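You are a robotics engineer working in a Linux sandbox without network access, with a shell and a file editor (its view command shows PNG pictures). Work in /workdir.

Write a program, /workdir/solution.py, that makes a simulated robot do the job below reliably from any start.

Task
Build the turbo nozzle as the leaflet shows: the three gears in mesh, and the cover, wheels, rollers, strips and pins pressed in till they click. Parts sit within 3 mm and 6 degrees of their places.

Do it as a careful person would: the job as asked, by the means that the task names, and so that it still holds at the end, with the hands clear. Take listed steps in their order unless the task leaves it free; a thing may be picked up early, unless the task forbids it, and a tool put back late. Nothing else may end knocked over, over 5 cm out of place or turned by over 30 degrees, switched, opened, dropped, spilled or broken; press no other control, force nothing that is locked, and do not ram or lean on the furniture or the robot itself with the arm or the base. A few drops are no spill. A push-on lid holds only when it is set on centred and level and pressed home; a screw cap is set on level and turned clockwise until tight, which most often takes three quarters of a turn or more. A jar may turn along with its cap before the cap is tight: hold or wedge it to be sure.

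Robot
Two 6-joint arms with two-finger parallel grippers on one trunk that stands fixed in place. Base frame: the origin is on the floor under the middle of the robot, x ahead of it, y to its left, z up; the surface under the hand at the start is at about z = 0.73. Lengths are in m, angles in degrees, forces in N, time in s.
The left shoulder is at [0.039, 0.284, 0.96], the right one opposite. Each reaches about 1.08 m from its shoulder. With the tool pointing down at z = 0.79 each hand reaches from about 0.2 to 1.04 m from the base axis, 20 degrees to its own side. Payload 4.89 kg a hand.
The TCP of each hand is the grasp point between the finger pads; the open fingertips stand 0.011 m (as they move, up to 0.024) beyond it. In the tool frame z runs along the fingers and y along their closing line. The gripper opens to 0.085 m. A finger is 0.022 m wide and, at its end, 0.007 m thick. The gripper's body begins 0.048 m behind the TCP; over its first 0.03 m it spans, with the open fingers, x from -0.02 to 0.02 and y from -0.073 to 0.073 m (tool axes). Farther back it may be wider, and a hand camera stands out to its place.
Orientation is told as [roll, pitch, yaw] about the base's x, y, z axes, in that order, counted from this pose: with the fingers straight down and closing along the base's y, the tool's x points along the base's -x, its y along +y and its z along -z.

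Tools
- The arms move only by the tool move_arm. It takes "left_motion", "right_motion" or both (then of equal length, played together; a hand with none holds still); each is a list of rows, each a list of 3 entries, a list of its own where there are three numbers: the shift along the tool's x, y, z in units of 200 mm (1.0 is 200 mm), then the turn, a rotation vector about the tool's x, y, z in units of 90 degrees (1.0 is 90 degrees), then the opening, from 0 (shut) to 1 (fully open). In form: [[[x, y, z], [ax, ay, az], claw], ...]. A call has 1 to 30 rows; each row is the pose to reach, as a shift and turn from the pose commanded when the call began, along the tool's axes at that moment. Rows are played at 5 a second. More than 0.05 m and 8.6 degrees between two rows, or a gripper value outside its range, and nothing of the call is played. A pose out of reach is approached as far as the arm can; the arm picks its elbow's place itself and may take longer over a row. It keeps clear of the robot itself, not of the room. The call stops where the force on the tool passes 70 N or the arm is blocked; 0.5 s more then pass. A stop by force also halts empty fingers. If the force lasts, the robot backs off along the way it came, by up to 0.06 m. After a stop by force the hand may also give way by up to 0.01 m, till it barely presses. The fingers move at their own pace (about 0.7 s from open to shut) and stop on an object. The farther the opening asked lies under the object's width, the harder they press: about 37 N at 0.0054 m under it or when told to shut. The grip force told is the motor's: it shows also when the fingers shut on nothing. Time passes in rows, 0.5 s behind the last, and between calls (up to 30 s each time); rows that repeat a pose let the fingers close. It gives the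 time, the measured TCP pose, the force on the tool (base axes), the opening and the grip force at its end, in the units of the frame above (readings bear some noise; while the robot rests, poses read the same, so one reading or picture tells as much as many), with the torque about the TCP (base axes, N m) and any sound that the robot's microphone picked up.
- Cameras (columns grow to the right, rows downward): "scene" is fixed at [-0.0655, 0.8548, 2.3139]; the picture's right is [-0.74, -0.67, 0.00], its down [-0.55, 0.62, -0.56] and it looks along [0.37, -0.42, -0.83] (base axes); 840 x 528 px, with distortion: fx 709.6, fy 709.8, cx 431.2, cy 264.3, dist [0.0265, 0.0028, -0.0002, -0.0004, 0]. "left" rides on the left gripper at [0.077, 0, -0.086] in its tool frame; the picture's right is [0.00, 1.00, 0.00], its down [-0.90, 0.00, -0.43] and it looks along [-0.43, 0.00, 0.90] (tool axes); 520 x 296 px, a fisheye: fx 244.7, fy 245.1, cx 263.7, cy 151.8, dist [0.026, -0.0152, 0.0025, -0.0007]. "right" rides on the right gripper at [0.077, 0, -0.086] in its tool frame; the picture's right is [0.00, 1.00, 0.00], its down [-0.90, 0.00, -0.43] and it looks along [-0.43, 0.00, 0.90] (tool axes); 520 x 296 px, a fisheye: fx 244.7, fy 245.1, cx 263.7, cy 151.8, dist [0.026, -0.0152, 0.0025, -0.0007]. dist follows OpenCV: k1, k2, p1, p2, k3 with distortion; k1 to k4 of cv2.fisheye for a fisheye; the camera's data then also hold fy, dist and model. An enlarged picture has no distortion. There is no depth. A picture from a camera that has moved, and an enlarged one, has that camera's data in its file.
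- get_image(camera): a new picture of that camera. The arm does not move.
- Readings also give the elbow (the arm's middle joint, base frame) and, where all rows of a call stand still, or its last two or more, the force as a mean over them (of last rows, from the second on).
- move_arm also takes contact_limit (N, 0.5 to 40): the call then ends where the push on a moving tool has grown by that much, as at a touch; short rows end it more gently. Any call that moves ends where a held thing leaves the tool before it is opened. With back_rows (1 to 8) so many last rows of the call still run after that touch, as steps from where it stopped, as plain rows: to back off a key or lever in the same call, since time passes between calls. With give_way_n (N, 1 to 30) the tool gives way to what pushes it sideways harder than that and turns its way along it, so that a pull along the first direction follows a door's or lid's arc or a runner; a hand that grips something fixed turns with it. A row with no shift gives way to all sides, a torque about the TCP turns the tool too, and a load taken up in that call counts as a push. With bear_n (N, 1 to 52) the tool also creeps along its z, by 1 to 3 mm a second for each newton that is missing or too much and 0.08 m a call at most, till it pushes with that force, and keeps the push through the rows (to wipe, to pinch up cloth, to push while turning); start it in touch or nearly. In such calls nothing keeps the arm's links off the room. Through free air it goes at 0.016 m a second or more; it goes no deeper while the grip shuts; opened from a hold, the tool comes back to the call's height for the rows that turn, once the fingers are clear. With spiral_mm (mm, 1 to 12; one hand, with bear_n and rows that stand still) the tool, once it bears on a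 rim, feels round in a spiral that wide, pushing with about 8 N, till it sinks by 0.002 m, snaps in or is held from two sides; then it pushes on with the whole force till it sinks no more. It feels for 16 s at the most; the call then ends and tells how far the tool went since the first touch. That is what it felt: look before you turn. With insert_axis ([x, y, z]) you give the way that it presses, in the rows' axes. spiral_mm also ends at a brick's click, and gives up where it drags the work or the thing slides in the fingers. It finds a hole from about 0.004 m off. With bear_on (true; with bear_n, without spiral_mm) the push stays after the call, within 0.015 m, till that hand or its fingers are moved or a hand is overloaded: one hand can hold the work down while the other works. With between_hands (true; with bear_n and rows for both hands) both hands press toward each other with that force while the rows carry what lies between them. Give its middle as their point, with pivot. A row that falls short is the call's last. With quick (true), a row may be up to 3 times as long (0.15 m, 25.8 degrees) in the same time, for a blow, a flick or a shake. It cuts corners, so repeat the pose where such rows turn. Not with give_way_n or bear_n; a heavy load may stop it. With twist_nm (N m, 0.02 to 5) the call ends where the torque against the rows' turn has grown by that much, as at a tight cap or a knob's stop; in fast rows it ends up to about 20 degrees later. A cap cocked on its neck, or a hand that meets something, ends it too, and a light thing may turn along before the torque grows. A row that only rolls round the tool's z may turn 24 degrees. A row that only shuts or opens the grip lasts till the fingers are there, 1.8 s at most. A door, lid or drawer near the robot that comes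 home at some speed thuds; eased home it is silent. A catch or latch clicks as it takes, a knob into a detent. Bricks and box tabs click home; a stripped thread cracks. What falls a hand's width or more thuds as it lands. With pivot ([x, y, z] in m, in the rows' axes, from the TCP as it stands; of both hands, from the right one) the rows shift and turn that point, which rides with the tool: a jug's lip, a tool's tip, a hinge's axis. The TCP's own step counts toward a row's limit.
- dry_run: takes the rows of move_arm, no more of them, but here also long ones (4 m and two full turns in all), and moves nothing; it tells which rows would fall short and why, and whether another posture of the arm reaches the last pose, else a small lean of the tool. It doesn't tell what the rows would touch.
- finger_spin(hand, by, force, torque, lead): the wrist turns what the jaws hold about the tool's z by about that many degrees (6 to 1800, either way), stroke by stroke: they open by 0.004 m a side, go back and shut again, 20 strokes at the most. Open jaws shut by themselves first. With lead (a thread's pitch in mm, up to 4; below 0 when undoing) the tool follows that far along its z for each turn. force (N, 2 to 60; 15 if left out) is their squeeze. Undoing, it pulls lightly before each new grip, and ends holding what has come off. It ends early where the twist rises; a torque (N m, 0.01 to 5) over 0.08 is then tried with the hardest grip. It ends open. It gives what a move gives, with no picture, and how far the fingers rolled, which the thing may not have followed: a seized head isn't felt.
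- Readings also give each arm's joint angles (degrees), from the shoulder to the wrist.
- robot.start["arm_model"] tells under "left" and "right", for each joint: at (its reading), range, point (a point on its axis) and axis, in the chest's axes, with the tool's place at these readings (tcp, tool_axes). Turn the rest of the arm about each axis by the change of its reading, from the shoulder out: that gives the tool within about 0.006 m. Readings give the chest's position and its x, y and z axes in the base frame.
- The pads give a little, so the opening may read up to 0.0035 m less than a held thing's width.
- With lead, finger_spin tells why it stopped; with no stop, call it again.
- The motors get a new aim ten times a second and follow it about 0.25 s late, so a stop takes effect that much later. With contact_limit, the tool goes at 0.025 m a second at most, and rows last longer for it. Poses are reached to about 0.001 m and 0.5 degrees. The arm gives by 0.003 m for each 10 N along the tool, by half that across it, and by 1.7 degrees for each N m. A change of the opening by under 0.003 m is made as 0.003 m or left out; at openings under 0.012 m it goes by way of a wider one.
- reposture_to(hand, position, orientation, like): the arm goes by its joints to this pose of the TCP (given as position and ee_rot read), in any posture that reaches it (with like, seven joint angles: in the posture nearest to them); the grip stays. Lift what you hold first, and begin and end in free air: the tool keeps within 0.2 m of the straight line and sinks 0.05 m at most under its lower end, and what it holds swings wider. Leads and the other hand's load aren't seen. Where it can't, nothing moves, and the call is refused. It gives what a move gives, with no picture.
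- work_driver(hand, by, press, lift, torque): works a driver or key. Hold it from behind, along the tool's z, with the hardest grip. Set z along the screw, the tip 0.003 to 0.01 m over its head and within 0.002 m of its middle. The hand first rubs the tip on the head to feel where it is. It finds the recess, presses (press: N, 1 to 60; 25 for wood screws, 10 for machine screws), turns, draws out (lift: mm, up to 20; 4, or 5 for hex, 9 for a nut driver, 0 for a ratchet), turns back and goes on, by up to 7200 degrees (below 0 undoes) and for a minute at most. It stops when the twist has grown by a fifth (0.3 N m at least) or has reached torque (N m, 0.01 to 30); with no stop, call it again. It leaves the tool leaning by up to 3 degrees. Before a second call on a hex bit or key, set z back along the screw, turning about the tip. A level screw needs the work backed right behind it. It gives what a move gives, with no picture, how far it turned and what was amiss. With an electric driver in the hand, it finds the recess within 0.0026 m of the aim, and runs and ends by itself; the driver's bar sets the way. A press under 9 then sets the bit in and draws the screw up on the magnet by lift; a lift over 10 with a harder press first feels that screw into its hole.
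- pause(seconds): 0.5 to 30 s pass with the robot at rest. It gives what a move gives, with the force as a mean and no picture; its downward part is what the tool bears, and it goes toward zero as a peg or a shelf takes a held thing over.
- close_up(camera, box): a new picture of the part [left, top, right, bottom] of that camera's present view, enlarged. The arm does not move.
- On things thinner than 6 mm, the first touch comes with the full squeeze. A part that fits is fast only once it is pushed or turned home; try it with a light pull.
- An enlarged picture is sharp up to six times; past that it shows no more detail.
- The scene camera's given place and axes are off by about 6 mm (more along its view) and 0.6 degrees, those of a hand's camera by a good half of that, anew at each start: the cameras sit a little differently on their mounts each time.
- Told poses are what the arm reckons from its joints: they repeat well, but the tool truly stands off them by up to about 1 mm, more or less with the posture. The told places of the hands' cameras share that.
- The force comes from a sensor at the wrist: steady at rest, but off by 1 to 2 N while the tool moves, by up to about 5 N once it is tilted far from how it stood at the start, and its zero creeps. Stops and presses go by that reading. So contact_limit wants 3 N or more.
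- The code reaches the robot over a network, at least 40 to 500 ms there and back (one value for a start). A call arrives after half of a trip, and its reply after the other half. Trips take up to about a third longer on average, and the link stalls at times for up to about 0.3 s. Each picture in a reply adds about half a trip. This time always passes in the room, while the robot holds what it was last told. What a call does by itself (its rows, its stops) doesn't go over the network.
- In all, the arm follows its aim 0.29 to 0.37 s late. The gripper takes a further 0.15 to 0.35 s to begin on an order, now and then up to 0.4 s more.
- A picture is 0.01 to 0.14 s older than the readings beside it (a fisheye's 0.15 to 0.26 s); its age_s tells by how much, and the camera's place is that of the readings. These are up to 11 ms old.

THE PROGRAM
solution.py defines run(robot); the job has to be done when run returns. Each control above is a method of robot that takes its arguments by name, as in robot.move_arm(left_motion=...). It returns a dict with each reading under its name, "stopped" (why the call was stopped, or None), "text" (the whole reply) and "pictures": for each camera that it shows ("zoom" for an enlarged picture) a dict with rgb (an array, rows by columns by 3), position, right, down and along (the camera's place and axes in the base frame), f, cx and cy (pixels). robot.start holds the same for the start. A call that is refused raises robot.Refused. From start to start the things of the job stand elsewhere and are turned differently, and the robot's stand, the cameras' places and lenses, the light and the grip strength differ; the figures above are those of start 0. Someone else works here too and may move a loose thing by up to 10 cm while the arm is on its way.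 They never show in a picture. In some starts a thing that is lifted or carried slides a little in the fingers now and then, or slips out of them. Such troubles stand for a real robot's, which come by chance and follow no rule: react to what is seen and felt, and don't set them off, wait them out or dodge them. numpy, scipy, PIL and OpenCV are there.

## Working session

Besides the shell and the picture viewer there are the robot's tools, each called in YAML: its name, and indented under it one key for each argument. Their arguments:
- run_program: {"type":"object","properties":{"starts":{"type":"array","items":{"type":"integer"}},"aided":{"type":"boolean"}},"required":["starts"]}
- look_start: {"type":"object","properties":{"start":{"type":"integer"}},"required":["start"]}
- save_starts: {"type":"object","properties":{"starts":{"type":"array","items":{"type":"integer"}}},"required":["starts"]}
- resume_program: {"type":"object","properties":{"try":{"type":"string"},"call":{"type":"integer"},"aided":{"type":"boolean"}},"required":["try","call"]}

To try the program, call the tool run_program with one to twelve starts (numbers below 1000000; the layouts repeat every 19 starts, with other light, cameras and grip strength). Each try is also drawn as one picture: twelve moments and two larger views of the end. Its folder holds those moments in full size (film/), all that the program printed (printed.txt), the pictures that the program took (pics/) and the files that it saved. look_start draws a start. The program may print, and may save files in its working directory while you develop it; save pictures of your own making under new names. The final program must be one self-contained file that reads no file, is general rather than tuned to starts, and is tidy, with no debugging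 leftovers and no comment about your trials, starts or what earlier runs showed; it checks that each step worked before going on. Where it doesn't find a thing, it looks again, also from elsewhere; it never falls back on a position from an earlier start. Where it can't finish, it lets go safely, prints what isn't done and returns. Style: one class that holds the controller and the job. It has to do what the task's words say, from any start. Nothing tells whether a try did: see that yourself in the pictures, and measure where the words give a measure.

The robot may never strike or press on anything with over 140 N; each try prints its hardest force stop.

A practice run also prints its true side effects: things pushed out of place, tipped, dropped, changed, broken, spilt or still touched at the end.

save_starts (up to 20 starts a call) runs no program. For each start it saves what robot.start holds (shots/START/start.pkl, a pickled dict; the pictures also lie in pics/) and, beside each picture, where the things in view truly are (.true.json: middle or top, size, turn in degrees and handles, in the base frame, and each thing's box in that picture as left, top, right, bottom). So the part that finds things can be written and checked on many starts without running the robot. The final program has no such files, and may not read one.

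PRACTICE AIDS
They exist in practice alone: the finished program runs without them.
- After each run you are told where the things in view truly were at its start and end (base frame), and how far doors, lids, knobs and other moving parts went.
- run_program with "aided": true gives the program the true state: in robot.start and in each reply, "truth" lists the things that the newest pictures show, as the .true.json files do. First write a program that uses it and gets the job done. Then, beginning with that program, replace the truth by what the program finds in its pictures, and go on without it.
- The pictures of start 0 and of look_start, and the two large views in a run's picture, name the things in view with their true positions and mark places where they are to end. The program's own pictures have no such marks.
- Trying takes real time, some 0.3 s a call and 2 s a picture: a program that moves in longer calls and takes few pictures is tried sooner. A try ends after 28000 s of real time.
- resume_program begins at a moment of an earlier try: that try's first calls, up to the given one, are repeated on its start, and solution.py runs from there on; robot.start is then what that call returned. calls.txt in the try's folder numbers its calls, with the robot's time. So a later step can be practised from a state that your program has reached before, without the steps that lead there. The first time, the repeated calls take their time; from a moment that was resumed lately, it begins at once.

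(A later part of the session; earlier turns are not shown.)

```bash
cd /workdir; cat dev/g_ctl.py | sed -n 1,420p
```

```text
# ---------------------------------------------------------------- the controller and the job

SAFE_LEVEL, WORK_AREA = 66.0, (620, 0, 742)
PUSHES = (24, 32, 40)
PROBES = [(0, 0), (0, 1.3), (0, -1.3), (1.3, 0), (-1.3, 0), (0, 2.6), (0, -2.6)]
SURVEY = [(200, 130), (200, 400), (-70, 400), (-70, 130)]
WIDER_SURVEY = [(190, 265), (20, 265), (300, 380), (-200, 110), (-200, 380), (60, 520)]
RIVALS = {'bearing block': 'idler gear', 'idler gear': 'bearing block', 'bristle strip': 'wheel', 'wheel': 'bristle strip'}


class NozzleBuilder:
    """Builds the turbo nozzle. Poses are kept in the housing's frame, which each arm finds with its own camera."""

    def __init__(self, robot):
        self.robot, self.state = robot, robot.start
        chest = 1000 * np.array(robot.start['chest position'])
        self.arms = []
        for name, side in (('left', 1), ('right', -1)):
            lens = robot.start['pictures'][name]
            arm = Record(name=name, side=side, base=chest + 1000 * np.array(robot.start['arm_model'][name]['point'][0]),
                         lens=Record(f=lens['f'], centre=np.array([lens['cx'], lens['cy']]), size=lens['rgb'].shape[1::-1]),
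                         frame=shift(WORK_AREA), fix=np.eye(4), grey=np.zeros(2), opening=FULL_OPENING, held=None,
                         parked=False, idle_force=0.0, calm=1)
            arm.mount, arm.ordered = inverse(self.tool(arm)) @ self.told_camera(arm, lens), self.tool(arm)
            self.arms.append(arm)
        self.leaflet = leaflet_solid((-300, 300))
        self.loose, self.built, self.leads, self.failed = [], [], [], []
        self.clicked = False

    # ------------------------------------------------------------ moving

    def tool(self, arm):
        R = Rotation.from_euler('xyz', self.state[arm.name + '_ee_rot'], degrees=True).as_matrix() @ DOWN
        return inverse(arm.frame) @ pose(R, 1000 * np.array(self.state[arm.name + '_position']))

    def width(self, arm):
        return 1000 * self.state[arm.name + '_gripper_width']

    def force(self, arm):
        return np.array(self.state.get(arm.name + '_mean force', self.state[arm.name + '_contact_force']))

    def play(self, arm, poses, **options):
        """Move through poses; False if something stopped the arm."""
        for first in range(0, len(poses), 28):
            back, part = inverse(arm.ordered), poses[first:first + 28]
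            rows = [[((back @ T)[:3, 3] / 200).tolist(), (rotvec(back @ T) / 90).tolist(), arm.opening / FULL_OPENING]
                    for T in part]
            try:
                self.state = self.robot.move_arm(**{arm.name + '_motion': rows}, **options)
            except self.robot.Refused as error:
                self.log('REFUSED', error)  #dbg
                return False
            self.log_move(arm, part[-1], options)  #dbg
            self.clicked |= bool(re.search('heard.*(snap|click)', self.state['text']))
            self.track(arm, part[-1], bool(self.state['stopped']) or 'bear_n' in options)
            if self.state['stopped']:
                return False
        return True

    def track(self, arm, goal, touched):
        """Rows count from the pose last commanded. That is unknown after a touch; later the readings, which scatter
        round it, are averaged."""
        miss = difference(goal, self.tool(arm))
        arm.calm = 0 if touched else 1 if np.abs(miss).max() > 1.5 else min(arm.calm + 1, 4)
        arm.ordered = nudged(goal, miss / max(arm.calm, 1))

    def glide(self, arm, goal, step=10.0, **options):
        """A straight move in rows of at most so many mm."""
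        return self.play(arm, line_of_poses(self.tool(arm), goal, step, 4.0), **options)

    def descend(self, arm, goal, step, limit):
        """Go by feel from above a pose to it, and take out the sideways error on the first few mm."""
        over = shift(0, 0, max(self.tool(arm)[2, 3] - goal[2, 3] - step, 0)) @ goal
        poses = line_of_poses(self.tool(arm), over, 1.5 * step, 4.0) + line_of_poses(over, goal, step)
        return self.play(arm, poses, contact_limit=limit)

    def bear(self, arm, newtons, rows=5, **options):
        """Push straight down with a force, which stays on afterward."""
        return self.play(arm, [arm.ordered] * rows, bear_n=float(np.clip(newtons + arm.idle_force, 1, 52)),
                         insert_axis=(-arm.ordered[2, :3]).tolist(), **options)

    def set_jaws(self, arm, opening):
        arm.opening = float(np.clip(opening, 0, FULL_OPENING))
        self.play(arm, [arm.ordered] * 2)

    def raised(self, arm, T):
        """A tool pose, lifted if need be so that the hand and its load pass over everything on the table."""
        points = hand_corners(round(max(arm.opening, arm.held.width if arm.held else 0)))
        if arm.held:
            points = np.vstack([points, carry(inverse(arm.held.grip), arm.held.kind.model.corners)])
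        return shift(0, 0, max(0.0, SAFE_LEVEL - carry(T, points)[:, 2].min())) @ T

    def route(self, arm, start, goal):
        """Closely spaced poses that lead from over one pose to over another, clear of the leaflet."""
        first, last = (posture(arm, arm.frame @ T).angles for T in (start, goal))
        ends = [self.raised(arm, T)[:3, 3] for T in (start, goal)]
        options = []
        for limit, rise in ((np.inf, 0), (150, 0), (60, 0), (150, 100), (0, 60)):
            stops = np.array([ends[0]] + [(min(end[0], limit), end[1], end[2] + rise) for end in ends] + [ends[1]])
            covered = np.r_[0, np.cumsum(np.linalg.norm(np.diff(stops, axis=0), axis=1) + 1e-3)]
            path = []
            for t in np.linspace(0, 1, int(max(np.abs(last - first).sum() / 1.2, covered[-1] / 6)) + 3):
                R = arm.frame[:3, :3].T @ tool_rotation(first + t * (last - first))
                path.append(self.raised(arm, pose(R, [np.interp(t * covered[-1], covered, c) for c in stops.T])))
            room = room_to_spare(arm, np.array(path), self.leaflet)
            if arm.held:
                load = placed_points(np.array(path) @ inverse(arm.held.grip), arm.held.kind.model.corners[::4])
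                room = np.minimum(room, depth_outside(self.leaflet, load).min(-1) - 5)
            if room.min() >= min(0, room[0], room[-1]) - 1:
                return path
            options.append((room.min(), path))
        return max(options, key=lambda option: option[0])[1]

    def travel(self, arm, goal):
        """Go up, across and, by feel, down to a pose."""
        for other in self.arms:
            if other is not arm and not other.parked:
                self.park(other)
        arm.parked = False
        return self.cross(arm, goal)

    def cross(self, arm, goal):
        start = self.tool(arm)
        path = self.route(arm, start, goal)
        rise = eased([start] + line_of_poses(start, path[0], 1.0), 25) if path[0][2, 3] > start[2, 3] + 2 else []
        if not self.play(arm, rise + eased(path) + [path[-1]]):
            return False
        if path[-1][2, 3] > goal[2, 3] + 1 and not self.glide(arm, goal, 5.0, contact_limit=6):
            return False
        arm.idle_force = self.force(arm)[2]
        return True

    def park(self, arm):
        self.cross(arm, inverse(arm.frame) @ pose(DOWN, (430, arm.side * 480, 1080)))
        arm.parked = True

    # ------------------------------------------------------------ looking

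    @staticmethod
    def told_camera(arm, picture):
        u, _, vt = np.linalg.svd(np.array([picture['right'], picture['down'], picture['along']], float).T)
        return inverse(arm.frame) @ pose(u @ vt, 1000 * np.array(picture['position']))

    def shoot(self, arm, target, radius):
        """An enlarged picture of what lies within a radius of a point."""
        tool = self.tool(arm)
        q = carry(inverse(tool @ arm.mount), np.array(target, float))
        half = np.clip(arm.lens.f * np.arctan(radius / np.linalg.norm(q)), 43, min(arm.lens.size) / 2 - 1)
        middle = arm.lens.centre + arm.lens.f * unit(q[:2]) * np.arctan2(np.hypot(*q[:2]), q[2])
        middle = np.clip(middle, half, np.array(arm.lens.size) - half)
        box_ = [int(v) for v in np.r_[middle - half, middle + half]]
        picture = self.robot.close_up(camera=arm.name, box=box_)['pictures']['zoom']
        opening = round(arm.held.width if arm.held else self.width(arm))
        hand = screen(pad_solids(opening) + linkage_solids(opening)[:4])
        axes = (tool @ arm.fix @ inverse(tool) @ self.told_camera(arm, picture))[:3, :3]
        camera = pose(axes, (tool @ arm.mount)[:3, 3])
        view = make_view(picture['rgb'], picture['f'], (picture['cx'], picture['cy']), camera, [(hand, tool, 0.5)])
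        view.tool, view.opening = tool, self.width(arm)
        self.log_view(arm, view)  #dbg
        return view

    def painted(self, arm, view, sought, inside):
        """Mark in a view the paints of whatever is not the leaflet, the hand, a built-in part or, unless its inside
        is searched, the housing."""
        view.screens += [(thing.kind.model, thing.T, 0.0) for thing in self.built] + [(HOUSING, np.eye(4), 0.0)]
        view.sought, pixels = sought, small_pixels(view)
        sheet = hidden(screen([self.leaflet]), on_level(view, pixels[1::3, 1::3], TABLE_LEVEL).reshape(-1, 3), view.camera[:3, 3])
        blocked = cv2.resize(sheet.reshape(pixels[1::3, 1::3].shape[:2]).astype(np.uint8), pixels.shape[1::-1],
                             interpolation=cv2.INTER_NEAREST)
        for model, T, _ in view.screens[:-1] if inside else view.screens:
            blocked |= stencil(view, model.solids, T)
        return paint_view(view, arm.grey, grown(blocked, 2) > 0)

    def viewpoints(self, arm, target, distance, slants, offsets=(0,), headings=(0, -30, 30)):
        """Tool poses, side by side, from which the camera sees a point; empty if the arm can't get there."""
        for heading in headings:
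            for slant in slants:
                R = spin(Z, arm.side * heading) @ spin(Y, 12 - slant) @ DOWN
                T = pose(R, np.array(target) - distance * R @ spin(Y, -12) @ Z - R @ arm.mount[:3, 3])
                poses = np.array([self.raised(arm, T @ shift(0, offset, 0)) for offset in offsets])
                if room_to_spare(arm, poses, self.leaflet).min() > 0:
                    return list(poses)
        return []

    def look(self, arm, target, distance, radius, slants, **options):
        views = []
        for T in self.viewpoints(arm, target, distance, slants, **options):
            self.travel(arm, T)
            views.append(self.shoot(arm, target, radius))
        return views

    def calibrate(self, arm):
        """Find how the camera truly sits on the hand, from pictures of the fingertips."""
        for spot in ((-20, 400), (60, 300), (120, 400)):
            for T in self.viewpoints(arm, (spot[0], arm.side * spot[1], 0), 440, (0, 10, 20, 30)):
                self.travel(arm, T)
            views = []
            for opening, radius in ((25, 34), (50, 45), (85, 62)):
                self.set_jaws(arm, opening)
                view = self.shoot(arm, self.tool(arm)[:3, 3], radius)
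                view.camera = inverse(view.tool) @ view.camera
                view.screens = [(screen(linkage_solids(opening)), np.eye(4), 0.0)]
                views.append(view)
            T, share = camera_offset(views)
            self.log('pads', arm.name, difference(np.eye(4), T), share)  #dbg
            if share > 0.55:
                arm.fix, arm.mount = inverse(T), inverse(T) @ arm.mount
                return True
        return False

    def find_housing(self, arm):
        """Set the arm's frame on the housing and learn the board's grey."""
        for spot in ((30, 0, 0), (30, 200, 0), (30, -200, 0), (-100, 0, 0), (160, 0, 0)):
            for top in self.look(arm, spot, 470, 260, (0, 10, 20)):
                fingers = grown(stencil(top, top.screens[0][0].solids, top.tool), 3) > 0
                fits = [refine(HOUSING, slide(HOUSING, T, top, 25), [top], (5, 3, 2, 1), (10, 10, 3, 0.3, 0.3, 10))
                        for T in dark_tray(top, fingers, 0.0)]
                rough = max(fits, key=lambda fit: fit.share, default=None)
                if rough is None or rough.share < 0.35:
                    continue
                views = self.look(arm, carry(rough.T, np.array([20.0, 0, 20])), 260, 100, (10, 20, 30), offsets=(-60, 60))
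                fit = refine(HOUSING, rough.T, views + [top], (3, 2, 1, 0.6, 0.4))
                self.log('housing', arm.name, difference(np.eye(4), arm.frame @ fit.T), fit.share)  #dbg
                if views and fit.share > 0.4:
                    T = pose(spin(Z, rotvec(fit.T)[2]), fit.T[:3, 3])
                    floor = carry(inverse(T), on_level(top, small_pixels(top), T[2, 3]))
                    bare = on_board(floor, -8) & ((np.abs(floor[..., 1]) > 160) | (floor[..., 0] > 115)) & ~fingers
                    arm.grey = np.median(tints(top)[bare], 0)[:2]
                    arm.frame, arm.ordered = arm.frame @ T, inverse(T) @ arm.ordered
                    return True
        return False

    def scan(self, arm, spot, sought=None, inside=False):
        """Look for loose parts around a spot; inside tells whether to search the housing too."""
        for view in self.look(arm, (*spot, 0), 460, 178, (0, 10, 20, 30, 40) if spot[0] < 100 else (15, 25, 35, 45)):
            end = leaflet_end(view, arm.grey, arm.side) if (spot[0], abs(spot[1])) == SURVEY[0] and not sought else None
            if end is not None:
                self.leaflet = leaflet_solid(sorted((end, end - arm.side * LEAFLET_WIDTH)))
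            found = search(self.painted(arm, view, sought, inside), [kind for kind in KINDS.values() if self.missing(kind)])
            self.log('scan', np.array(spot), [(t.kind.name, t.T[:3, 3].round().tolist(), round(float(t.score), 2)) for t in found if sought in (None, t.kind)], 'pic', self.n)  #dbg
            self.note(found)

    def note(self, findings):
        """Merge findings into the list of loose parts; of two in one place the better stays."""
        kept = []
        for thing in sorted(self.loose + findings, key=lambda thing: -thing.score - thing.close):
            if not any(overlap(thing, other) and not (thing.close and other.close) for other in kept):
                kept.append(thing)
        self.loose = kept

    def missing(self, kind):
        return len(kind.places) - sum(thing.kind is kind for thing in self.built)

    def wanted(self, kind):
        """The likeliest loose parts of a kind, as many as are still to be built in."""
        alike = [thing for thing in self.loose if thing.kind is kind]
        return sorted(alike, key=lambda thing: -thing.score - thing.close)[:self.missing(kind)]

    def find(self, kind):
        """A loose part of a kind, closely seen. If it isn't where it was, it is sought nearby, in the housing and all
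        over the table, and then once more with close looks from another side."""
        for slants in ((12, 22, 32), (36, 28, 0)):
            spots = [((20, 0), True)] + [((x, side * y), False) for x, y in SURVEY + WIDER_SURVEY for side in (1, -1)]
            dismissed = []
            while self.wanted(kind) or self.leads or spots:
                if not self.wanted(kind):
                    spot, inside = (self.leads.pop(), False) if self.leads else spots.pop(0)
                    self.scan(self.arm_for(spot), spot, kind, inside)
                    continue
                guess = self.wanted(kind)[0]
                self.forget(guess)
                if any(overlap(guess, other) for other in dismissed):
                    continue
                thing = self.inspect(self.arm_for(guess.T[:3, 3]), guess, slants)
                if thing and thing.kind is kind:
                    return thing
                dismissed.append(guess)
                if guess.close or guess.score > SURE:
                    self.leads.append(guess.T[:2, 3])
        return None

    def forget(self, thing):
        self.loose = [other for other in self.loose if other is not thing]

    def arm_for(self, point):
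        return self.arms[0] if point[1] > 0 else self.arms[1]

    def look_closely(self, arm, kind, middle, slants=(12, 22, 32)):
        distance = 200 + 1.2 * max(0, kind.radius - 30)
        return self.look(arm, middle, distance, max(60, kind.radius + 25), slants, offsets=(-0.27 * distance, 0.27 * distance))

    def inspect(self, arm, thing, slants=(12, 22, 32)):
        """Look closely from two sides where a part is thought to be; what is truly there takes its place in the list."""
        kind, middle = thing.kind, carry(thing.T, thing.kind.middle)
        views = [self.painted(arm, view, kind, in_housing(middle)) for view in self.look_closely(arm, kind, middle, slants)]
        self.forget(thing)
        if not views:
            return None
        found = self.recognise(thing, views)
        self.log('inspect', kind.name, '->', found.kind.name, found.T[:3, 3], found.T[2, :3], found.score, found.share, found.paint, found.gap, 'pic', self.n)  #dbg
        self.log_fit(views[0], [(found.kind.model, found.T)], 'inspect')  #dbg
        if found.score < LIKELY:
            return None
        if found.kind.name == 'sole':
            found.T = self.right_way_round(arm, found)
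        for other in [other for other in self.in_the_way() if not other.close and gap_between(other, found) < 30]:
            if all(in_picture(view, project(view, carry(other.T, other.kind.middle)), 40) for view in views):
                beside = self.recognise(other, views)
                self.log('   beside', other.kind.name, '->', beside.kind.name, beside.T[:3, 3], beside.score)  #dbg
                if beside.score > LIKELY + 0.15 and not overlap(beside, found):
                    self.forget(other)
                    self.note([beside])
        self.note([found])
        return found

    def recognise(self, thing, views):
        """What shows in some views where a part is thought to be: that part or one that looks much like it."""
        kind, pixel = thing.kind, project(views[0], carry(thing.T, thing.kind.middle))
        found = best_of([identify(kind, views, pixel, 12 + kind.radius / 6), fitted(kind, thing.T, views)])
        if found.score < SURE and kind.name in RIVALS and self.missing(KINDS[RIVALS[kind.name]]):
            for view in views:
                view.sought = KINDS[RIVALS[kind.name]]
            found = best_of([found, identify(views[0].sought, views, pixel, 15)])
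        return found

    def right_way_round(self, arm, sole):
        """The sole's long sides differ only by a gap in one wall, which shows from aslant."""
        heading = (np.degrees(np.arctan2(sole.T[1, 0], sole.T[0, 0])) + 90) % 180 - 90
        views = self.look(arm, carry(sole.T, sole.kind.middle), 220, 80, (30, 38, 46), headings=(arm.side * heading,))
        poses = [sole.T, sole.T @ turn(Z, 180)]
        shares = [refine(sole.kind.model, T, views, (2, 1.2, 0.7), (1,) * 6).even_share for T in poses]
        self.log('way round', np.array(shares))  #dbg
        return poses[np.argmax(shares)]

    def in_the_way(self):
        """The loose parts to reckon with: the likeliest of each kind, and whatever else showed clearly."""
        likeliest = [thing for kind in KINDS.values() for thing in self.wanted(kind)]
        return [thing for thing in self.loose if thing.score > SURE or any(thing is other for other in likeliest)]

    # ------------------------------------------------------------ planning

    def scene(self, without=None):
        """Everything that the hand has to keep clear of."""
        placed = [(HOUSING.solids, np.eye(4), 0.0), (HOLDERS.solids, np.eye(4), 0.2)]
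        placed += [(thing.kind.model.solids, thing.T, thing.kind.fringe) for thing in self.built]
        return placed + [(thing.kind.model.solids, thing.T, thing.kind.fringe + (0.3 if thing.close else 1.5))
                         for thing in self.in_the_way() if thing is not without]

    def plan(self, arm, thing, place=None):
        """How to take a part to a place or, if no grip suits both ends, to a spot where it can be taken anew."""
        kind, placed = thing.kind, self.scene(thing)
        source = site_of(look_alikes(kind, thing.T), placed, self.leaflet, True, failed=self.failed)
        if place is not None:
            site = site_of(look_alikes(kind, place), placed, self.leaflet, False, failed=self.failed)
            plan = plan_transfer(arm, kind, source, site, 13)
            if plan:
                plan.final, plan.site = True, site
                return plan
        for spot in free_spots(self.scene(), self.leaflet, thing.T[:3, 3], arm.side):
            plan = plan_transfer(arm, kind, source, set_down_site(kind, spot, placed, self.leaflet))
            if plan:
                plan.final = False
                return plan
        return None

    # ------------------------------------------------------------ handling

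    def pick(self, arm, thing, plan):
        """Take a part as planned, after a last look at it from just before the grip."""
        kind = thing.kind
        arm.opening = plan.take.opening
        if not self.travel(arm, plan.take.tool @ shift(0, 0, -HOVER)):
            self.failed.append(plan.take.tool)
            return False
        view = self.shoot(arm, carry(plan.take.part, kind.middle), min(kind.radius + 15, 75))
        view.screens.append((HOUSING, np.eye(4), 0.0))
        fit = relocate(kind.model, plan.take.part, [view], belief((1.2, 1.2, 0.5, 1.5, 1.5, 2.0)), (2, 4))
        self.log('before grip', difference(plan.take.part, fit.T), fit.share, fit.total)  #dbg
        self.log_fit(view, [(kind.model, fit.T)], 'pregrip')  #dbg
        if fit.share < 0.48:
            return False
        goal = fit.T @ plan.grip
        way = line_of_poses(goal @ shift(0, 0, 4 - HOVER), goal, 3.5)
        if not self.play(arm, way + [goal], contact_limit=5) and np.linalg.norm(difference(goal, self.tool(arm))[:3]) > 1.5:
            self.failed.append(plan.take.tool)
            self.glide(arm, goal @ shift(0, 0, -HOVER))
            return False
        self.set_jaws(arm, 0)
        self.log('gripped', plan.width, self.width(arm), self.state[arm.name + '_grasp_force'], self.force(arm), difference(goal, self.tool(arm)))  #dbg
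        miss = inverse(goal) @ self.tool(arm)
        grip = plan.grip @ shift(miss[0, 3], 0, miss[2, 3]) @ turn(Y, rotvec(miss)[1])
        arm.held = Record(kind=kind, grip=grip, width=plan.width, taken=goal)
        if not self.holding(arm):
            self.failed.append(plan.take.tool)
            self.let_go(arm, plan.take.opening)
            return False
        self.forget(thing)
        self.glide(arm, shift(0, 0, 18) @ self.tool(arm), 5.0)
        return self.holding(arm) and self.see_held(arm, self.shoot_held(arm)) is not None

    def holding(self, arm):
        return arm.held is not None and -4.0 < self.width(arm) - arm.held.width < 2.0

    def let_go(self, arm, opening):
        arm.opening, arm.held, tool = opening, None, arm.ordered
        self.play(arm, [tool] * 2 + [tool @ shift(0, 0, -back * HOVER) for back in (0.06, 0.2, 0.45, 0.75, 1)])

    def shoot_held(self, arm):
        kind = arm.held.kind
        return self.shoot(arm, carry(self.tool(arm) @ inverse(arm.held.grip), kind.middle), min(kind.radius + 15, 75))

    def see_held(self, arm, view):
        """Measure how the part sits between the fingers, and return its pose; None if it doesn't show there."""
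        held, axes = arm.held, view.tool[:3, :3]
        model, expected = held.kind.model, view.tool @ inverse(held.grip)
        fit = relocate(model, expected, [view], belief((0.7, 0.4, 0.7, 1, 1.5, 1), axes), (1.5,))
        if fit.share < 0.75:
            turns = [angle * axes[:, 1] for angle in (-28, -14, 14, 28)]
```

```bash
cd /workdir; cat dev/g_ctl.py | sed -n 420,630p
```

```text
            turns = [angle * axes[:, 1] for angle in (-28, -14, 14, 28)]
            slipped = relocate(model, expected, [view], belief((2, 0.4, 3, 1, 8, 1), axes), (4, 12), turns)
            if slipped.share > fit.share + 0.04: self.log('   slip?', np.kron(np.eye(2), axes).T @ difference(expected, slipped.T), slipped.share, 'vs', fit.share)  #dbg
            fit = slipped if slipped.share > fit.share + 0.13 else fit
        self.log('in hand', np.kron(np.eye(2), axes).T @ difference(expected, fit.T), fit.share, fit.total, 'pic', self.n)  #dbg
        if fit.share < 0.38:
            self.log_fit(view, [(held.kind.model, fit.T)], 'lost')  #dbg
            return None
        held.grip = inverse(fit.T) @ view.tool
        return fit.T

    def housing_in(self, views, kind, T):
        """Where the housing shows around a part: it can shift in its fences, and the arm's reckoning is a little off."""
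        for view in views:
            view.screens += [(kind.model, T, 1.0), (FENCES, np.eye(4), 0.0)]
            view.screens += [(thing.kind.model, thing.T, -0.9) for thing in self.built]
        fit = relocate(TRAY, np.eye(4), views, belief((2, 2, 0.6, 0.1, 0.1, 0.3)), (2, 5))
        self.log('housing here', difference(shift(T[:3, 3]), fit.T @ shift(T[:3, 3])), fit.share, fit.total)  #dbg
        return fit.T

    def aim(self, arm, plan):
        """From over its place, the tool's pose that seats the held part; None if the hold won't do."""
        kind = arm.held.kind
        view = self.shoot(arm, carry(plan.put.part, kind.middle) + 0.5 * HOVER * Z, np.clip(kind.radius + 25, 50, 90))
        seen = self.see_held(arm, view)
        if seen is None:
            return None
        frame = self.housing_in([view], kind, seen)
        self.log_fit(view, [(TRAY, frame), (kind.model, seen)], 'align')  #dbg
        goal = rolled_like(kind, plan.put.part, seen) @ arm.held.grip
        if not clear_at(arm, plan.site, goal, arm.held.width):
            self.log('NOT CLEAR with this hold')  #dbg
            return None
        return frame @ goal

    def lower(self, arm, goal, feel):
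        """Lower the held part toward its place, if need be feeling round for it; True if it has gone in."""
        def height():
            return self.tool(arm)[2, 3] - goal[2, 3]

        kind = arm.held.kind
        self.clicked = False
        self.log_touch(arm, None, goal)  #dbg
        if self.descend(arm, shift(kind.sidestep, 0, kind.entered + 4) @ goal, 2.0, 5):
            self.descend(arm, shift(0, 0, -2) @ goal, 1.5, 5)
        self.log_touch(arm, 'touch', goal)  #dbg
        if height() > kind.entered and self.holding(arm):
            self.bear(arm, 9, **({'spiral_mm': 4} if feel else {}))
            self.log_touch(arm, '   felt' if feel else '   leaned', goal)  #dbg
        return self.holding(arm) and (self.clicked or height() < kind.entered)

    def push_home(self, arm):
        """Push ever harder till the click is heard."""
        for newtons in PUSHES:
            if not self.clicked:
                self.bear(arm, newtons, 6)
                self.log_touch(arm, '   push %d' % newtons)  #dbg
        return self.clicked

    def ease(self, arm):
        """Take the push off the part."""
        if self.force(arm)[2] - arm.idle_force > 4:
            self.bear(arm, 1, 6)
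            self.log_touch(arm, '   eased')  #dbg

    def sits(self, arm, kind, target):
        """Whether pictures show a part in its place. If they don't, it is noted as lying loose there."""
        middle = carry(target, kind.middle)
        for closely in (False, True):
            views = self.look_closely(arm, kind, middle) if closely else [self.shoot(arm, middle, np.clip(kind.radius + 25, 50, 90))]
            if not views:
                break
            frame = self.housing_in(views, kind, target)
            for view in views:
                view.screens.append((TRAY, frame, -0.5))
            fit = relocate(kind.model, frame @ target, views, belief((0.7, 0.7, 3, 3, 3, 2)), (2, 6))
            off = misplacement(kind, frame @ target, fit.T)
            self.log('seated', difference(frame @ target, fit.T), fit.share, fit.total, 'off', off, 'clicked' if self.clicked else '', 'pic', self.n)  #dbg
            self.log_fit(views[-1], [(kind.model, fit.T)], 'seated')  #dbg
            if self.clicked: return True  #dbg
            if fit.share > 0.6 and off < 2.5:
                return True
        self.note([Record(kind=kind, T=inverse(frame) @ fit.T, score=2.0, close=True)])
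        return False

    def insert(self, arm, plan):
        """Build in the held part, trying a little to each side if it doesn't go in at once."""
        kind = arm.held.kind
        if self.travel(arm, shift(0, 0, HOVER) @ plan.put.tool):
            for attempt, offset in enumerate(PROBES):
                goal = self.aim(arm, plan) if self.holding(arm) else None
                if goal is None:
                    return False
                feel = kind.name == 'lock pin' or attempt > 4
                seated = self.lower(arm, shift(*offset, 0) @ goal, feel) and (not kind.clicks or self.push_home(arm))
                self.ease(arm)
                if seated:
                    self.let_go(arm, plan.put.opening)
                    return self.sits(arm, kind, plan.put.part)  #dbg
                    return self.clicked or self.sits(arm, kind, plan.put.part)
                self.glide(arm, shift(0, 0, goal[2, 3] + HOVER - self.tool(arm)[2, 3]) @ self.tool(arm), 4.0)
                self.log_touch(arm, '   lifted')  #dbg
        self.failed.append(plan.put.tool)
        return False

    def set_down(self, arm, target, opening):
        """Put the held part down in a pose."""
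        kind = arm.held.kind
        if not (self.travel(arm, shift(0, 0, 14) @ target @ arm.held.grip) and self.holding(arm)):
            return
        view = self.shoot_held(arm)
        seen = self.see_held(arm, view)
        target = target if seen is None else rolled_like(kind, target, seen)
        self.log_fit(view, [(kind.model, target if seen is None else seen)], 'setdown')  #dbg
        self.descend(arm, shift(0, 0, -4) @ target @ arm.held.grip, 1.5, 3)
        self.log('touch', difference(target @ arm.held.grip, self.tool(arm)), self.force(arm) - arm.idle_force * Z)  #dbg
        self.let_go(arm, opening)
        self.note([Record(kind=kind, T=target, score=2.0, close=True)])

    def free_hand(self, arm):
        """Lay aside a part that can't go where it should, or note where it left the fingers."""
        self.set_jaws(arm, 0)
        if self.holding(arm):
            held = arm.held
            R = (held.taken @ inverse(held.grip))[:3, :3]
            targets = [resting_pose(held.kind, R, spot) for spot in free_spots(self.scene(), self.leaflet, held.taken[:3, 3], arm.side)]
            target = max(targets, key=lambda T: min(room_to_spare(arm, (T @ held.grip)[None], self.leaflet)[0], 10))
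            self.log('LAY ASIDE', target[:3, 3])  #dbg
            self.set_down(arm, target, min(held.width + 10, FULL_OPENING))
        if arm.held:
            self.log('LOST', arm.held.kind.name, self.tool(arm)[:3, 3], self.width(arm))  #dbg
            self.leads += [arm.held.taken[:2, 3], self.tool(arm)[:2, 3]]
            self.let_go(arm, min(arm.held.width + 10, FULL_OPENING))

    def transfer(self, thing, plan):
        """Carry out a plan; True if it has built the part in."""
        arm, done = plan.arm, False
        self.log_plan(plan)  #dbg
        if self.pick(arm, thing, plan):
            if plan.final:
                done = self.insert(arm, plan)
            else:
                self.set_down(arm, plan.put.part, plan.put.opening)
        if arm.held:
            self.free_hand(arm)
        return done

    # ------------------------------------------------------------ the job

    def make_room(self, arm, thing):
        """Move away a neighbour that keeps the fingers from a part."""
        others = [other for other in self.in_the_way() if other is not thing and gap_between(other, thing) < 25]
        for other in sorted(others, key=lambda other: gap_between(other, thing)):
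            other = self.inspect(arm, other)
            plan = other and self.plan(arm, other)
            if plan:
                self.transfer(other, plan)
                return True
        return False

    def build_in(self, kind, place):
        for attempt in range(10):
            thing = self.find(kind)
            if thing is None:
                return False
            arm = self.arm_for(thing.T[:3, 3])
            plan = self.plan(arm, thing, place)
            if plan is None and abs(thing.T[1, 3]) < 200:
                plan = self.plan(self.arm_for(-thing.T[:3, 3]), thing, place)
            if plan is None:
                self.log('plan NONE')  #dbg
                thing.score = LIKELY
                self.make_room(arm, thing)
            elif self.transfer(thing, plan):
                return True
        return False

    def prepare(self):
        """Each arm checks its camera, finds the housing and looks over its side of the table."""
        for arm in self.arms[::-1]:
            if not (self.calibrate(arm) and self.find_housing(arm)):
                return False
            for x, y in SURVEY:
                self.scan(arm, (x, arm.side * y))
        return True

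    def run(self):
        steps = [(kind, place) for kind in KINDS.values() for place in kind.places]
        steps = self.pick_steps(steps)  #dbg
        if self.prepare():
            for kind, place in steps[len(self.built):]:
                self.checkpoint(kind)  #dbg
                if not self.build_in(kind, place):
                    break
                self.built.append(Record(kind=kind, T=place))
                self.failed, self.leads = [], []
                self.loose = [thing for thing in self.loose if self.missing(thing.kind)]
        self.checkpoint(None)  #dbg
        for arm in self.arms:
            if not arm.parked:
                self.park(arm)
        missing = [kind.name for kind, _ in steps[len(self.built):]]
        print('Not built in: ' + ', '.join(missing) + '.' if missing else 'The turbo nozzle is built.')


def run(robot):
    cv2.setNumThreads(1)
    Debug(robot).run(); return  #dbg
    NozzleBuilder(robot).run()
```

```bash
cd /workdir; cat dev/f_plan.py; cat dev/b_parts.py
```

```text
# ---------------------------------------------------------------- planning grips (housing's frame)

CELL, MAP_REACH, TALLEST = 0.5, 190, 52.0
MARGINS, MARGIN_COSTS = (0.6, 1.3, 2.5, 4.5), (np.inf, 5.0, 1.8, 0.6, 0.0)
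HOVER, RELEASE_GAP = 32.0, 4.0


def relief(placed, middle):
    """Height maps of the scene around a spot, one for each margin; placed lists (solids, pose, growth)."""
    corner = middle[:2] - MAP_REACH
    ticks = np.arange(0, 2 * MAP_REACH, CELL)
    grid = np.stack(np.meshgrid(corner[0] + ticks, corner[1] + ticks, indexing='ij'), -1).astype(np.float32)
    top = level_at(grid).astype(np.float32)
    for solids, T, growth in placed:
        for solid in solids:
            spots = carry(T, solid.corners)[:, :2] - corner
            low, high = np.clip([(spots.min(0) - growth) / CELL, (spots.max(0) + growth) / CELL + 2], 0, len(ticks)).astype(int)
            window = np.s_[low[0]:high[0], low[1]:high[1]]
            normals = solid.normals @ T[:3, :3].T
            rise = np.where(np.abs(normals[:, 2]) < 1e-4, 1e-4, normals[:, 2])
            heights = (solid.offsets + growth + normals @ T[:3, 3] - grid[window] @ normals[:, :2].T) / rise
            roof, floor = heights[..., rise > 0].min(-1), heights[..., rise < 0].max(-1)
            top[window] = np.where(roof >= floor, np.maximum(top[window], roof), top[window])
    maps = []
    for margin in MARGINS:
        size = 2 * int(round(margin / CELL)) + 1
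        level = cv2.dilate(top, cv2.getStructuringElement(cv2.MORPH_ELLIPSE, (size, size))) + min(margin, 0.5 * margin + 0.7)
        maps.append(np.pad(level, 1, constant_values=TALLEST))
    return Record(corner=corner - 1.5 * CELL, maps=np.stack(maps).reshape(len(MARGINS), -1), size=len(ticks) + 2)


def skin(solids, spacing):
    """Points spread over the surfaces of some solids."""
    points = []
    for solid in solids:
        for a, b, c in solid.corners[ConvexHull(solid.corners).simplices]:
            count = int(max(np.linalg.norm(b - a), np.linalg.norm(c - a), np.linalg.norm(c - b)) / spacing) + 1
            u, v = (w.reshape(-1, 1) / count for w in np.triu_indices(count + 1))
            points.append(a + v * (b - a) + u * (c - b))
    points = np.vstack([solid.corners for solid in solids] + points)
    return points[np.sort(np.unique(np.floor(points / spacing), axis=0, return_index=True)[1])]


@lru_cache(maxsize=None)
def hand_points(opening):
    """Points on the gripper: those near the fingertips, and the rest."""
    linkage, tip = linkage_solids(opening), fingertip(opening)
    fingers = np.vstack([skin(pad_solids(opening)[2:], 2.5), skin([linkage[0], linkage[2]], 4.0)])
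    pads = np.vstack([solid.corners for solid in pad_solids(opening)])
    near = np.vstack([pads, fingers[fingers[:, 2] > tip - 14]])
    far = np.vstack([fingers[fingers[:, 2] <= tip - 14][::2], skin([linkage[1], linkage[3]], 10), skin(linkage[4:7], 12),
                     skin(linkage[7:], 45)])
    return near.astype(np.float32), far.astype(np.float32)


@lru_cache(maxsize=None)
def hand_corners(opening):
    corners = np.vstack([solid.corners for solid in pad_solids(opening) + linkage_solids(opening)])
    return corners[ConvexHull(corners).vertices]


def placed_points(poses, points):
    return points @ poses[..., :3, :3].swapaxes(-1, -2).astype(np.float32) + poses[..., None, :3, 3].astype(np.float32)


def margins_kept(ground, poses, points):
    """For each tool pose, how many of the margins the points keep from the scene."""
    world = placed_points(poses, points)
    cells = np.clip(((world[..., :2] - ground.corner) / CELL).astype(np.int32), 0, ground.size - 1)
    cells = cells[..., 0] * ground.size + cells[..., 1]
    return sum((world[..., 2] > level[cells]).all(-1).astype(int) for level in ground.maps)


def room_to_spare(arm, poses, leaflet, opening=40):
    """How far, at tool poses, the arm stays from the end of its reach, the leaflet, the walls and the table."""
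    stance = posture(arm, arm.frame @ poses)
    links = carry(inverse(arm.frame), stance.links)
    hand = placed_points(poses, hand_points(opening)[1][::4])
    gaps = [stance.spare, links[..., 2].min(-1) - 125]
    for points, margin in ((links, 70), (hand, 8)):
        nearest = np.minimum(depth_outside(leaflet, points), np.minimum(BACK_WALL - points[..., 0], points[..., 1] - SIDE_WALL))
        gaps.append(nearest.min(-1) - margin)
    return np.min(gaps, 0)


@lru_cache(maxsize=None)
def grips_for(name):
    """All tool poses (in the part's frame) that hold a kind of part, with their widths and how poor each is."""
    kind = KINDS[name]
    body = skin(kind.model.solids, 2.0)
    poses, widths, costs = [], [], []
    for hold in kind.holds:
        closing, middle = np.eye(3)[hold.axis], hold.contact.mean(0)
        wider = body[np.abs((body - middle) @ closing) > hold.width / 2 + 0.4]
        wider = wider[np.abs((wider - middle) @ closing) < hold.width / 2 + 14]
        for angle in [0] if kind.turned and hold.axis == 1 else np.arange(0, 360, 7.5):
            ahead = spin(closing, angle) @ -Z
            across = np.cross(closing, ahead)
            first = np.min((hold.contact - middle) @ ahead)
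            for depth in first + np.array([3.5, 4.5, 5.5, 6.5, 8, 10, 12, 15, 19]):
                for offset in (0, -3, 3, -6, 6, -9, 9):
                    tip = middle + depth * ahead + offset * across
                    inside = [pad_margin((tip - points) @ ahead, (points - tip) @ across) for points in (hold.contact, wider)]
                    bite, touching = inside[0].max(), hold.contact[inside[0] > 0.5]
                    palm = body[((tip - body) @ ahead > 55) & (np.abs((body - tip) @ across) < 22)]
                    if bite < 2.5 or np.any(inside[1] > -1.2) or len(palm):
                        continue
                    spread = np.sqrt(touching.var(0).sum())
                    cost = 0.25 * max(6 - bite, 0) ** 2 + 0.6 * max(4.5 - spread, 0) + (offset / 9) ** 2
                    for s in (1, -1):
                        poses.append(pose(np.c_[s * across, s * closing, ahead], tip - fingertip(hold.width) * ahead))
                        widths.append(hold.width)
                        costs.append(cost + hold.cost)
    return Record(poses=np.array(poses), widths=np.array(widths), costs=np.array(costs))


def pad_margin(behind, sideways):
    """How far points lie inside the outline of a pad, given their distances behind its tip and beside its middle."""
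    edge = 11 - np.abs(sideways)
    return np.minimum(np.minimum(behind, edge), (behind + edge - 3) / np.sqrt(2))


def levelled(kind, T):
    """A turned part's pose, rolled about its axis so that its x lies level."""
    if not kind.turned:
        return T
    level = unit(np.cross(T[:3, 1], Z)) if abs(T[2, 1]) < 0.999 else unit(np.cross(T[:3, 1], np.cross(X, T[:3, 1])))
    return pose(np.c_[level, T[:3, 1], np.cross(level, T[:3, 1])], T[:3, 3])


def look_alikes(kind, T):
    """All poses in which the part fills the same room as in pose T."""
    rolls = np.arange(0, 360, 7.5) if kind.turned else [0]
    return np.array([levelled(kind, T) @ pose(twin @ spin(Y, roll)) for twin in kind.twins for roll in rolls])


def rolled_like(kind, T, other):
    """A turned part's pose, rolled about its axis to come nearest to another pose."""
    return T @ turn(Y, rotvec(inverse(T) @ other)[1]) if kind.turned else T


def misplacement(kind, T, other):
    """How far any point of a part lies between two of its poses; a turned part may roll."""
    corners = kind.model.corners
    return np.linalg.norm(carry(rolled_like(kind, T, other), corners) - carry(other, corners), axis=1).max()


def lean_costs(tools, weight):
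    """A cost for tool poses that lean, most of all when one finger lies over the other."""
    tilt, slope = np.degrees(np.arccos(np.clip(-tools[..., 2, 2], -1, 1))), np.degrees(np.arcsin(np.abs(tools[..., 2, 1]).clip(0, 1)))
    return np.where((tilt < 62) & (slope < 42), weight * (tilt / 30) ** 2 + (slope / 14) ** 2, np.inf)


def stance_costs(arm, site, tools, width):
    """The costs of tool poses at a site where the jaws close on or let go of a width, and the opening for each."""
    best, openings = np.full(len(tools), np.inf), np.zeros(len(tools))
    corners = placed_points(tools, hand_corners(round(width)))
    live = np.flatnonzero(corners[..., 2].min(-1) > TABLE_LEVEL + 0.5)
    kept = margins_kept(site.ground, tools[live], hand_points(round(width))[0])
    live, kept = live[kept > 0], kept[kept > 0]
    spare = np.minimum(*(room_to_spare(arm, tools[live] @ shift(0, 0, -back), site.leaflet) for back in (0, HOVER + 20)))
    live, kept, spare = live[spare > 0], kept[spare > 0], spare[spare > 0]
    stance = posture(arm, arm.frame @ tools[live])
    extra = (stance.angles[:, 3] / 170) ** 2 + np.maximum(1 - spare / 25, 0)
    for failed in site.failed:
        alike = np.abs(np.sum(tools[live, :3, 1:3] * failed[:3, 1:3], 1)).min(-1) > np.cos(np.radians(12))
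        extra = extra + 4 * (alike & (np.linalg.norm(tools[live, :3, 3] - failed[:3, 3], axis=1) < 14))
    for gap, gap_cost in site.gaps:
        opening = round(min(width + gap, FULL_OPENING))
        near, far = (margins_kept(site.ground, tools[live], points) for points in hand_points(opening))
        costs = np.take(MARGIN_COSTS, np.minimum(np.minimum(kept, near), np.take((0, 0, 1, 2, 4), far))) + gap_cost + extra
        better = costs < best[live]
        best[live[better]], openings[live[better]] = costs[better], opening
    return best, openings


def clear_at(arm, site, tool, width):
    """Whether the hand fits at a site in a pose that was not planned; the fingertips may just graze."""
    tools = np.array([shift(offset) @ tool for offset in 1.2 * np.array([Z, Z + X, Z - X, Z + Y, Z - Y])])
    return np.isfinite(stance_costs(arm, site, tools, width)[0] + lean_costs(tools, 0.0)).any()


def plan_transfer(arm, kind, source, target, ceiling=40.0):
    """The best grip that takes a part from one site to another: its cost, its width and, for both sites, the
    part's pose, the tool's pose and the opening. None if there is no such grip."""
    grips = grips_for(kind.name)
    sites = (target, source)
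    leans = []
    for site in sites:
        rows = np.einsum('sj,gjk->gsk', site.poses[:, 2, :3], grips.poses[:, :3, :3])
        leans.append(lean_costs(np.broadcast_to(rows[..., None, :], rows.shape[:2] + (3, 3)), site.weight) + site.costs)
    bounds = grips.costs + leans[0].min(1) + leans[1].min(1)
    order = np.argsort(bounds, kind='stable')
    best = None
    for start in range(0, len(order), 60):
        chunk = order[start:start + 60]
        chunk = chunk[bounds[chunk] < ceiling - 0.3]
        for width in np.unique(grips.widths[chunk]):
            batch, totals, ends = chunk[grips.widths[chunk] == width], bounds.copy(), []
            for site, lean in zip(sites, leans):
                extra = lean[batch] - lean[batch].min(1, keepdims=True)
                rows, columns = np.nonzero(extra < np.minimum(ceiling - totals[batch], 6)[:, None])
                costs, openings = np.full(extra.shape, np.inf), np.zeros(extra.shape)
                costs[rows, columns], openings[rows, columns] = \
                    stance_costs(arm, site, site.poses[columns] @ grips.poses[batch[rows]], width)
                chosen = np.argmin(costs + extra, 1)
                totals[batch] += (costs + extra)[np.arange(len(batch)), chosen]
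                ends.append((site.poses[chosen], openings[np.arange(len(batch)), chosen]))
            i = np.argmin(totals[batch])
            if totals[batch[i]] < ceiling:
                ceiling, grip = totals[batch[i]], grips.poses[batch[i]]
                put, take = (Record(part=parts[i], tool=parts[i] @ grip, opening=openings[i]) for parts, openings in ends)
                best = Record(arm=arm, cost=ceiling, grip=grip, width=width, take=take, put=put)
    return best


def site_of(poses, placed, leaflet, taking, costs=0.0, failed=()):
    """Where a part lies or is to lie, with the scene around it and the tool poses that did not work there."""
    gaps = ((12, 0.0), (8, 0.5), (5, 1.5)) if taking else ((7, 0.0), (RELEASE_GAP, 0.5))
    return Record(poses=poses, ground=relief(placed, poses[0, :3, 3]), leaflet=leaflet, gaps=gaps, costs=costs,
                  weight=1.0 if taking else 1.3, failed=failed)


def free_spots(placed, leaflet, near, side):
    """Roomy spots on the board or the table for setting a part down, the best first."""
    spots = np.stack(np.meshgrid(np.arange(-190.0, 200, 10), side * np.arange(-40.0, 500 if side > 0 else 380, 10), [0.0]), -1).reshape(-1, 3)
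    room = np.abs(depth_outside(box(BOARD_X, BOARD_Y, (-200, 200)), spots)) + 12
    room = np.minimum(room, depth_outside(leaflet, spots) - 30)
    for solids, T, _ in placed:
        outlines = [solid.corners for solid in solids] if len(solids) < 100 else [np.vstack([s.corners for s in solids])]
        for corners in outlines:
            low, high = (end(carry(T, corners)[:, :2], 0) for end in (np.min, np.max))
            room = np.minimum(room, np.linalg.norm(np.maximum(np.maximum(low - spots[:, :2], spots[:, :2] - high), 0), axis=1))
    merit = np.minimum(room, 75) - 0.06 * np.linalg.norm(spots[:, :2] - near[:2], axis=1) - 12 * ~on_board(spots)
    chosen = []
    for spot in spots[np.argsort(-merit)][:400]:
        if len(chosen) < 3 and all(np.linalg.norm(spot - other) > 70 for other in chosen):
            chosen.append(spot)
    return chosen


def set_down_site(kind, spot, placed, leaflet):
    """The ways to leave a part at a spot; those from which it is easily built in cost least."""
    poses, costs = [], []
    for rank, stand in enumerate(kind.stands):
        for yaw in range(-180, 180, 30):
            for roll in (0, 180) if kind.turned else (0,):
                poses.append(resting_pose(kind, spin(Z, yaw) @ stand @ spin(Y, roll), spot))
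                costs.append(10 * rank + 0.4 * abs(np.sin(np.radians(yaw))))
    return site_of(np.array(poses), placed, leaflet, False, np.array(costs))


def flat_hold(axis, width, u, v, middle=0.0, where=None, cost=0.0):
    """A way to hold a part: the jaws close along an axis and touch it within the ranges u and v of the other two."""
    u, v = (a.ravel() for a in np.meshgrid(*(np.linspace(low, high, int(high - low) + 1) for low, high in (u, v))))
    keep = np.ones(len(u), bool) if where is None else where(u, v)
    return Record(axis=axis, width=width, cost=cost, contact=along(axis, middle, u[keep], v[keep]))


def rim_hold(radius, low, high):
    return flat_hold(0, 2 * radius, (low, high), (0, 0))


def face_hold(width, radius):
    return flat_hold(1, width, (-radius, radius), (-radius, radius), where=lambda u, v: np.hypot(u, v) < radius)


def end_hold(length, middle=0.0):
    return flat_hold(1, length, (-1, 1), (-1, 1), middle, cost=4.0)


def part_kinds():
    """For each kind of part: its shape, its paints, the ways it may lie, its symmetries, its places in the
    housing, the ways to hold it and the ways to set it down, the handiest first."""
    flat_ways = [np.eye(3), spin(X, 90), spin(Y, 90), spin(X, 180)]
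    round_ways = [np.eye(3), spin(X, 90), spin(X, 65)]
    half_turn = [np.eye(3), spin(Z, 180)]

    def kind(name, solids, paints, rests, twins, places, holds, stands, turned=False, clicks=False, entered=2.5, fringe=0.0,
             sidestep=0.0, step=1.5):
        model = shape(solids, step)
        low, high = model.corners.min(0), model.corners.max(0)
        return Record(name=name, model=model, paints=paints, rests=rests, twins=twins, places=places, holds=holds,
                      stands=stands, turned=turned, clicks=clicks, entered=entered, fringe=fringe, sidestep=sidestep,
                      middle=(low + high) / 2, radius=np.linalg.norm(high - low) / 2)

    sole = [box((-28, -25), (-110, 110), (-12.6, 9.7))]
    for s in (-1, 1):
        sole += [box((s * 15, s * 28), (-110, 110), (9.7, 12.7)), box((-15, 15), (s * 88, s * 110), (9.7, 12.7)),
                 box((-25, 25), (s * 107, s * 110), (-12.6, 9.7)), box((25, 28), (s * 55, s * 110), (-12.6, 9.7)),
                 lathe(2, [(-12.6, 12.5), (-8.7, 12.5)], (0, s * 122), bores=[(-8.7, 7)]),
                 box((s * 17.5, s * 25.5), (-40, 40), (12.7, 13.3))]
    cover = [box((-26, 26), (-50, 50), (13.5, 16.4)), box((23.1, 26), (-50, 50), (-16.4, 13.5))]
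    cover += [box((-26, 23.1), (s * 47.1, s * 50), (-16.4, 13.5)) for s in (-1, 1)]
    upright = [np.eye(3)]
    return [
        kind('bearing block', fork(0, 0, 13, 4.4, 1, 17, 13, -17, 1.4), ['white'], flat_ways, half_turn,
             [shift(0, s * 97, 20) for s in (1, -1)],
             [flat_hold(0, 26, (-6.5, 6.5), (-17, 17)),
              flat_hold(1, 13, (-13, 13), (-17, 17), where=lambda u, v: (np.abs(u) > 4.4) | (v < 1))], flat_ways[:3]),
        kind('idler gear', [disc(12.4, -4, 4), rod(3, -9.5, 9.5)], ['white'], round_ways + [spin(X, 45)], half_turn,
             [shift(30.6, -34, 25)], [rim_hold(12.7, -4, 4), face_hold(8, 12), end_hold(19)], upright, turned=True, step=1.2),
        kind('turbine', [disc(20, -15.6, 15.6), rod(3.5, -30, 23), disc(7.3, -38, -30)], ['yellow'],
             [spin(X, angle) for angle in (0, 20, 65, -60, -90)], upright, [shift(52.1, -0.3, 25)],
             [rim_hold(20, -15, 15), face_hold(31.2, 19)], upright, turned=True),
        kind('brush roll', [disc(12.2, -86.4, 86.4), disc(8, -90, 90), rod(4, -103, 103), disc(16.4, -38, -30)],
             ['orange'], upright, upright, [shift(0, 0, 25)], [rim_hold(15, -16, 16)], upright, turned=True, fringe=2.5,
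             step=2),
        kind('cover', cover, ['glass'], flat_ways + [spin(Y, -90)], upright, [shift(54.6, 0, 32.9)],
             [flat_hold(0, 52, (-16, 16), (13.5, 16.4))], upright + [spin(Y, 90)], clicks=True, entered=8.5, step=1.8),
        kind('roller', [rod(9, -10, 10, 1.2), rod(2.5, -15.5, 15.5)], ['blue'], round_ways[:2] + [spin(X, 50)], half_turn,
             [shift(-39, s * 80, 34.6) for s in (1, -1)], [rim_hold(9, -8.8, 8.8), end_hold(31)], upright,
             turned=True, clicks=True, entered=6.0, step=1.2),
        kind('bristle strip', [box((-5.6, 5.6), (-35, 35), (-10, 10)), box((-3, 3), (-32.8, 32.8), (10, 24))], ['black'],
             upright + [spin(Y, angle) for angle in (90, 65, 115)] + [spin(X, s * 18) @ spin(Y, 90) for s in (1, -1)],
             half_turn, [shift(36, s * 92, 21) for s in (1, -1)],
             [flat_hold(0, 11.6, (-20, 20), (-10, 10)), flat_hold(1, 70, (-5.6, 5.6), (-10, 10), cost=2.0)],
             upright + [spin(Y, 90)], clicks=True, entered=4.4, step=1.2),
        kind('wheel', [rod(19, -6, 6, 1.5, bores=[(-6, 13), (6, 13)]), rod(3, -11.5, 11.5)], ['black', 'grey'],
             round_ways, half_turn, [shift(70.1, s * 88, 27) for s in (1, -1)],
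             [rim_hold(19, -4.5, 4.5), face_hold(12, 17.5), end_hold(23)], upright, turned=True, clicks=True,
             entered=6.0),
        kind('sole', sole, ['red', 'black', 'grey', 'white'], upright, upright, [shift(0, 0, 29.3)],
             [flat_hold(0, 13, (-16, 16), (9.7, 12.7), middle=-21.5), flat_hold(0, 56, (-16, 16), (9.7, 12.7))],
             upright, sidestep=-1.2, step=2),
        kind('lock pin', [lathe(1, [(-9, 8.8), (7.5, 8.8), (9, 7.4)]), lathe(1, [(-23, 1.6), (-21.1, 2.9), (-9, 2.9)])],
             ['red'], [spin(X, angle) for angle in (0, 90, -90, 22, -25)], upright,
             [pose(spin(X, 90), (0, s * 122, 29.9)) for s in (1, -1)], [rim_hold(8.8, -9, 7.5), end_hold(32, -7)], upright,
             turned=True, clicks=True, entered=11.5, step=1.2),
    ]


KINDS = {kind.name: kind for kind in part_kinds()}
HOUSING, TRAY = shape(housing_solids() + fence_solids()), shape(housing_solids())
FENCES, HOLDERS = screen(fence_solids()), screen(holder_solids())
```

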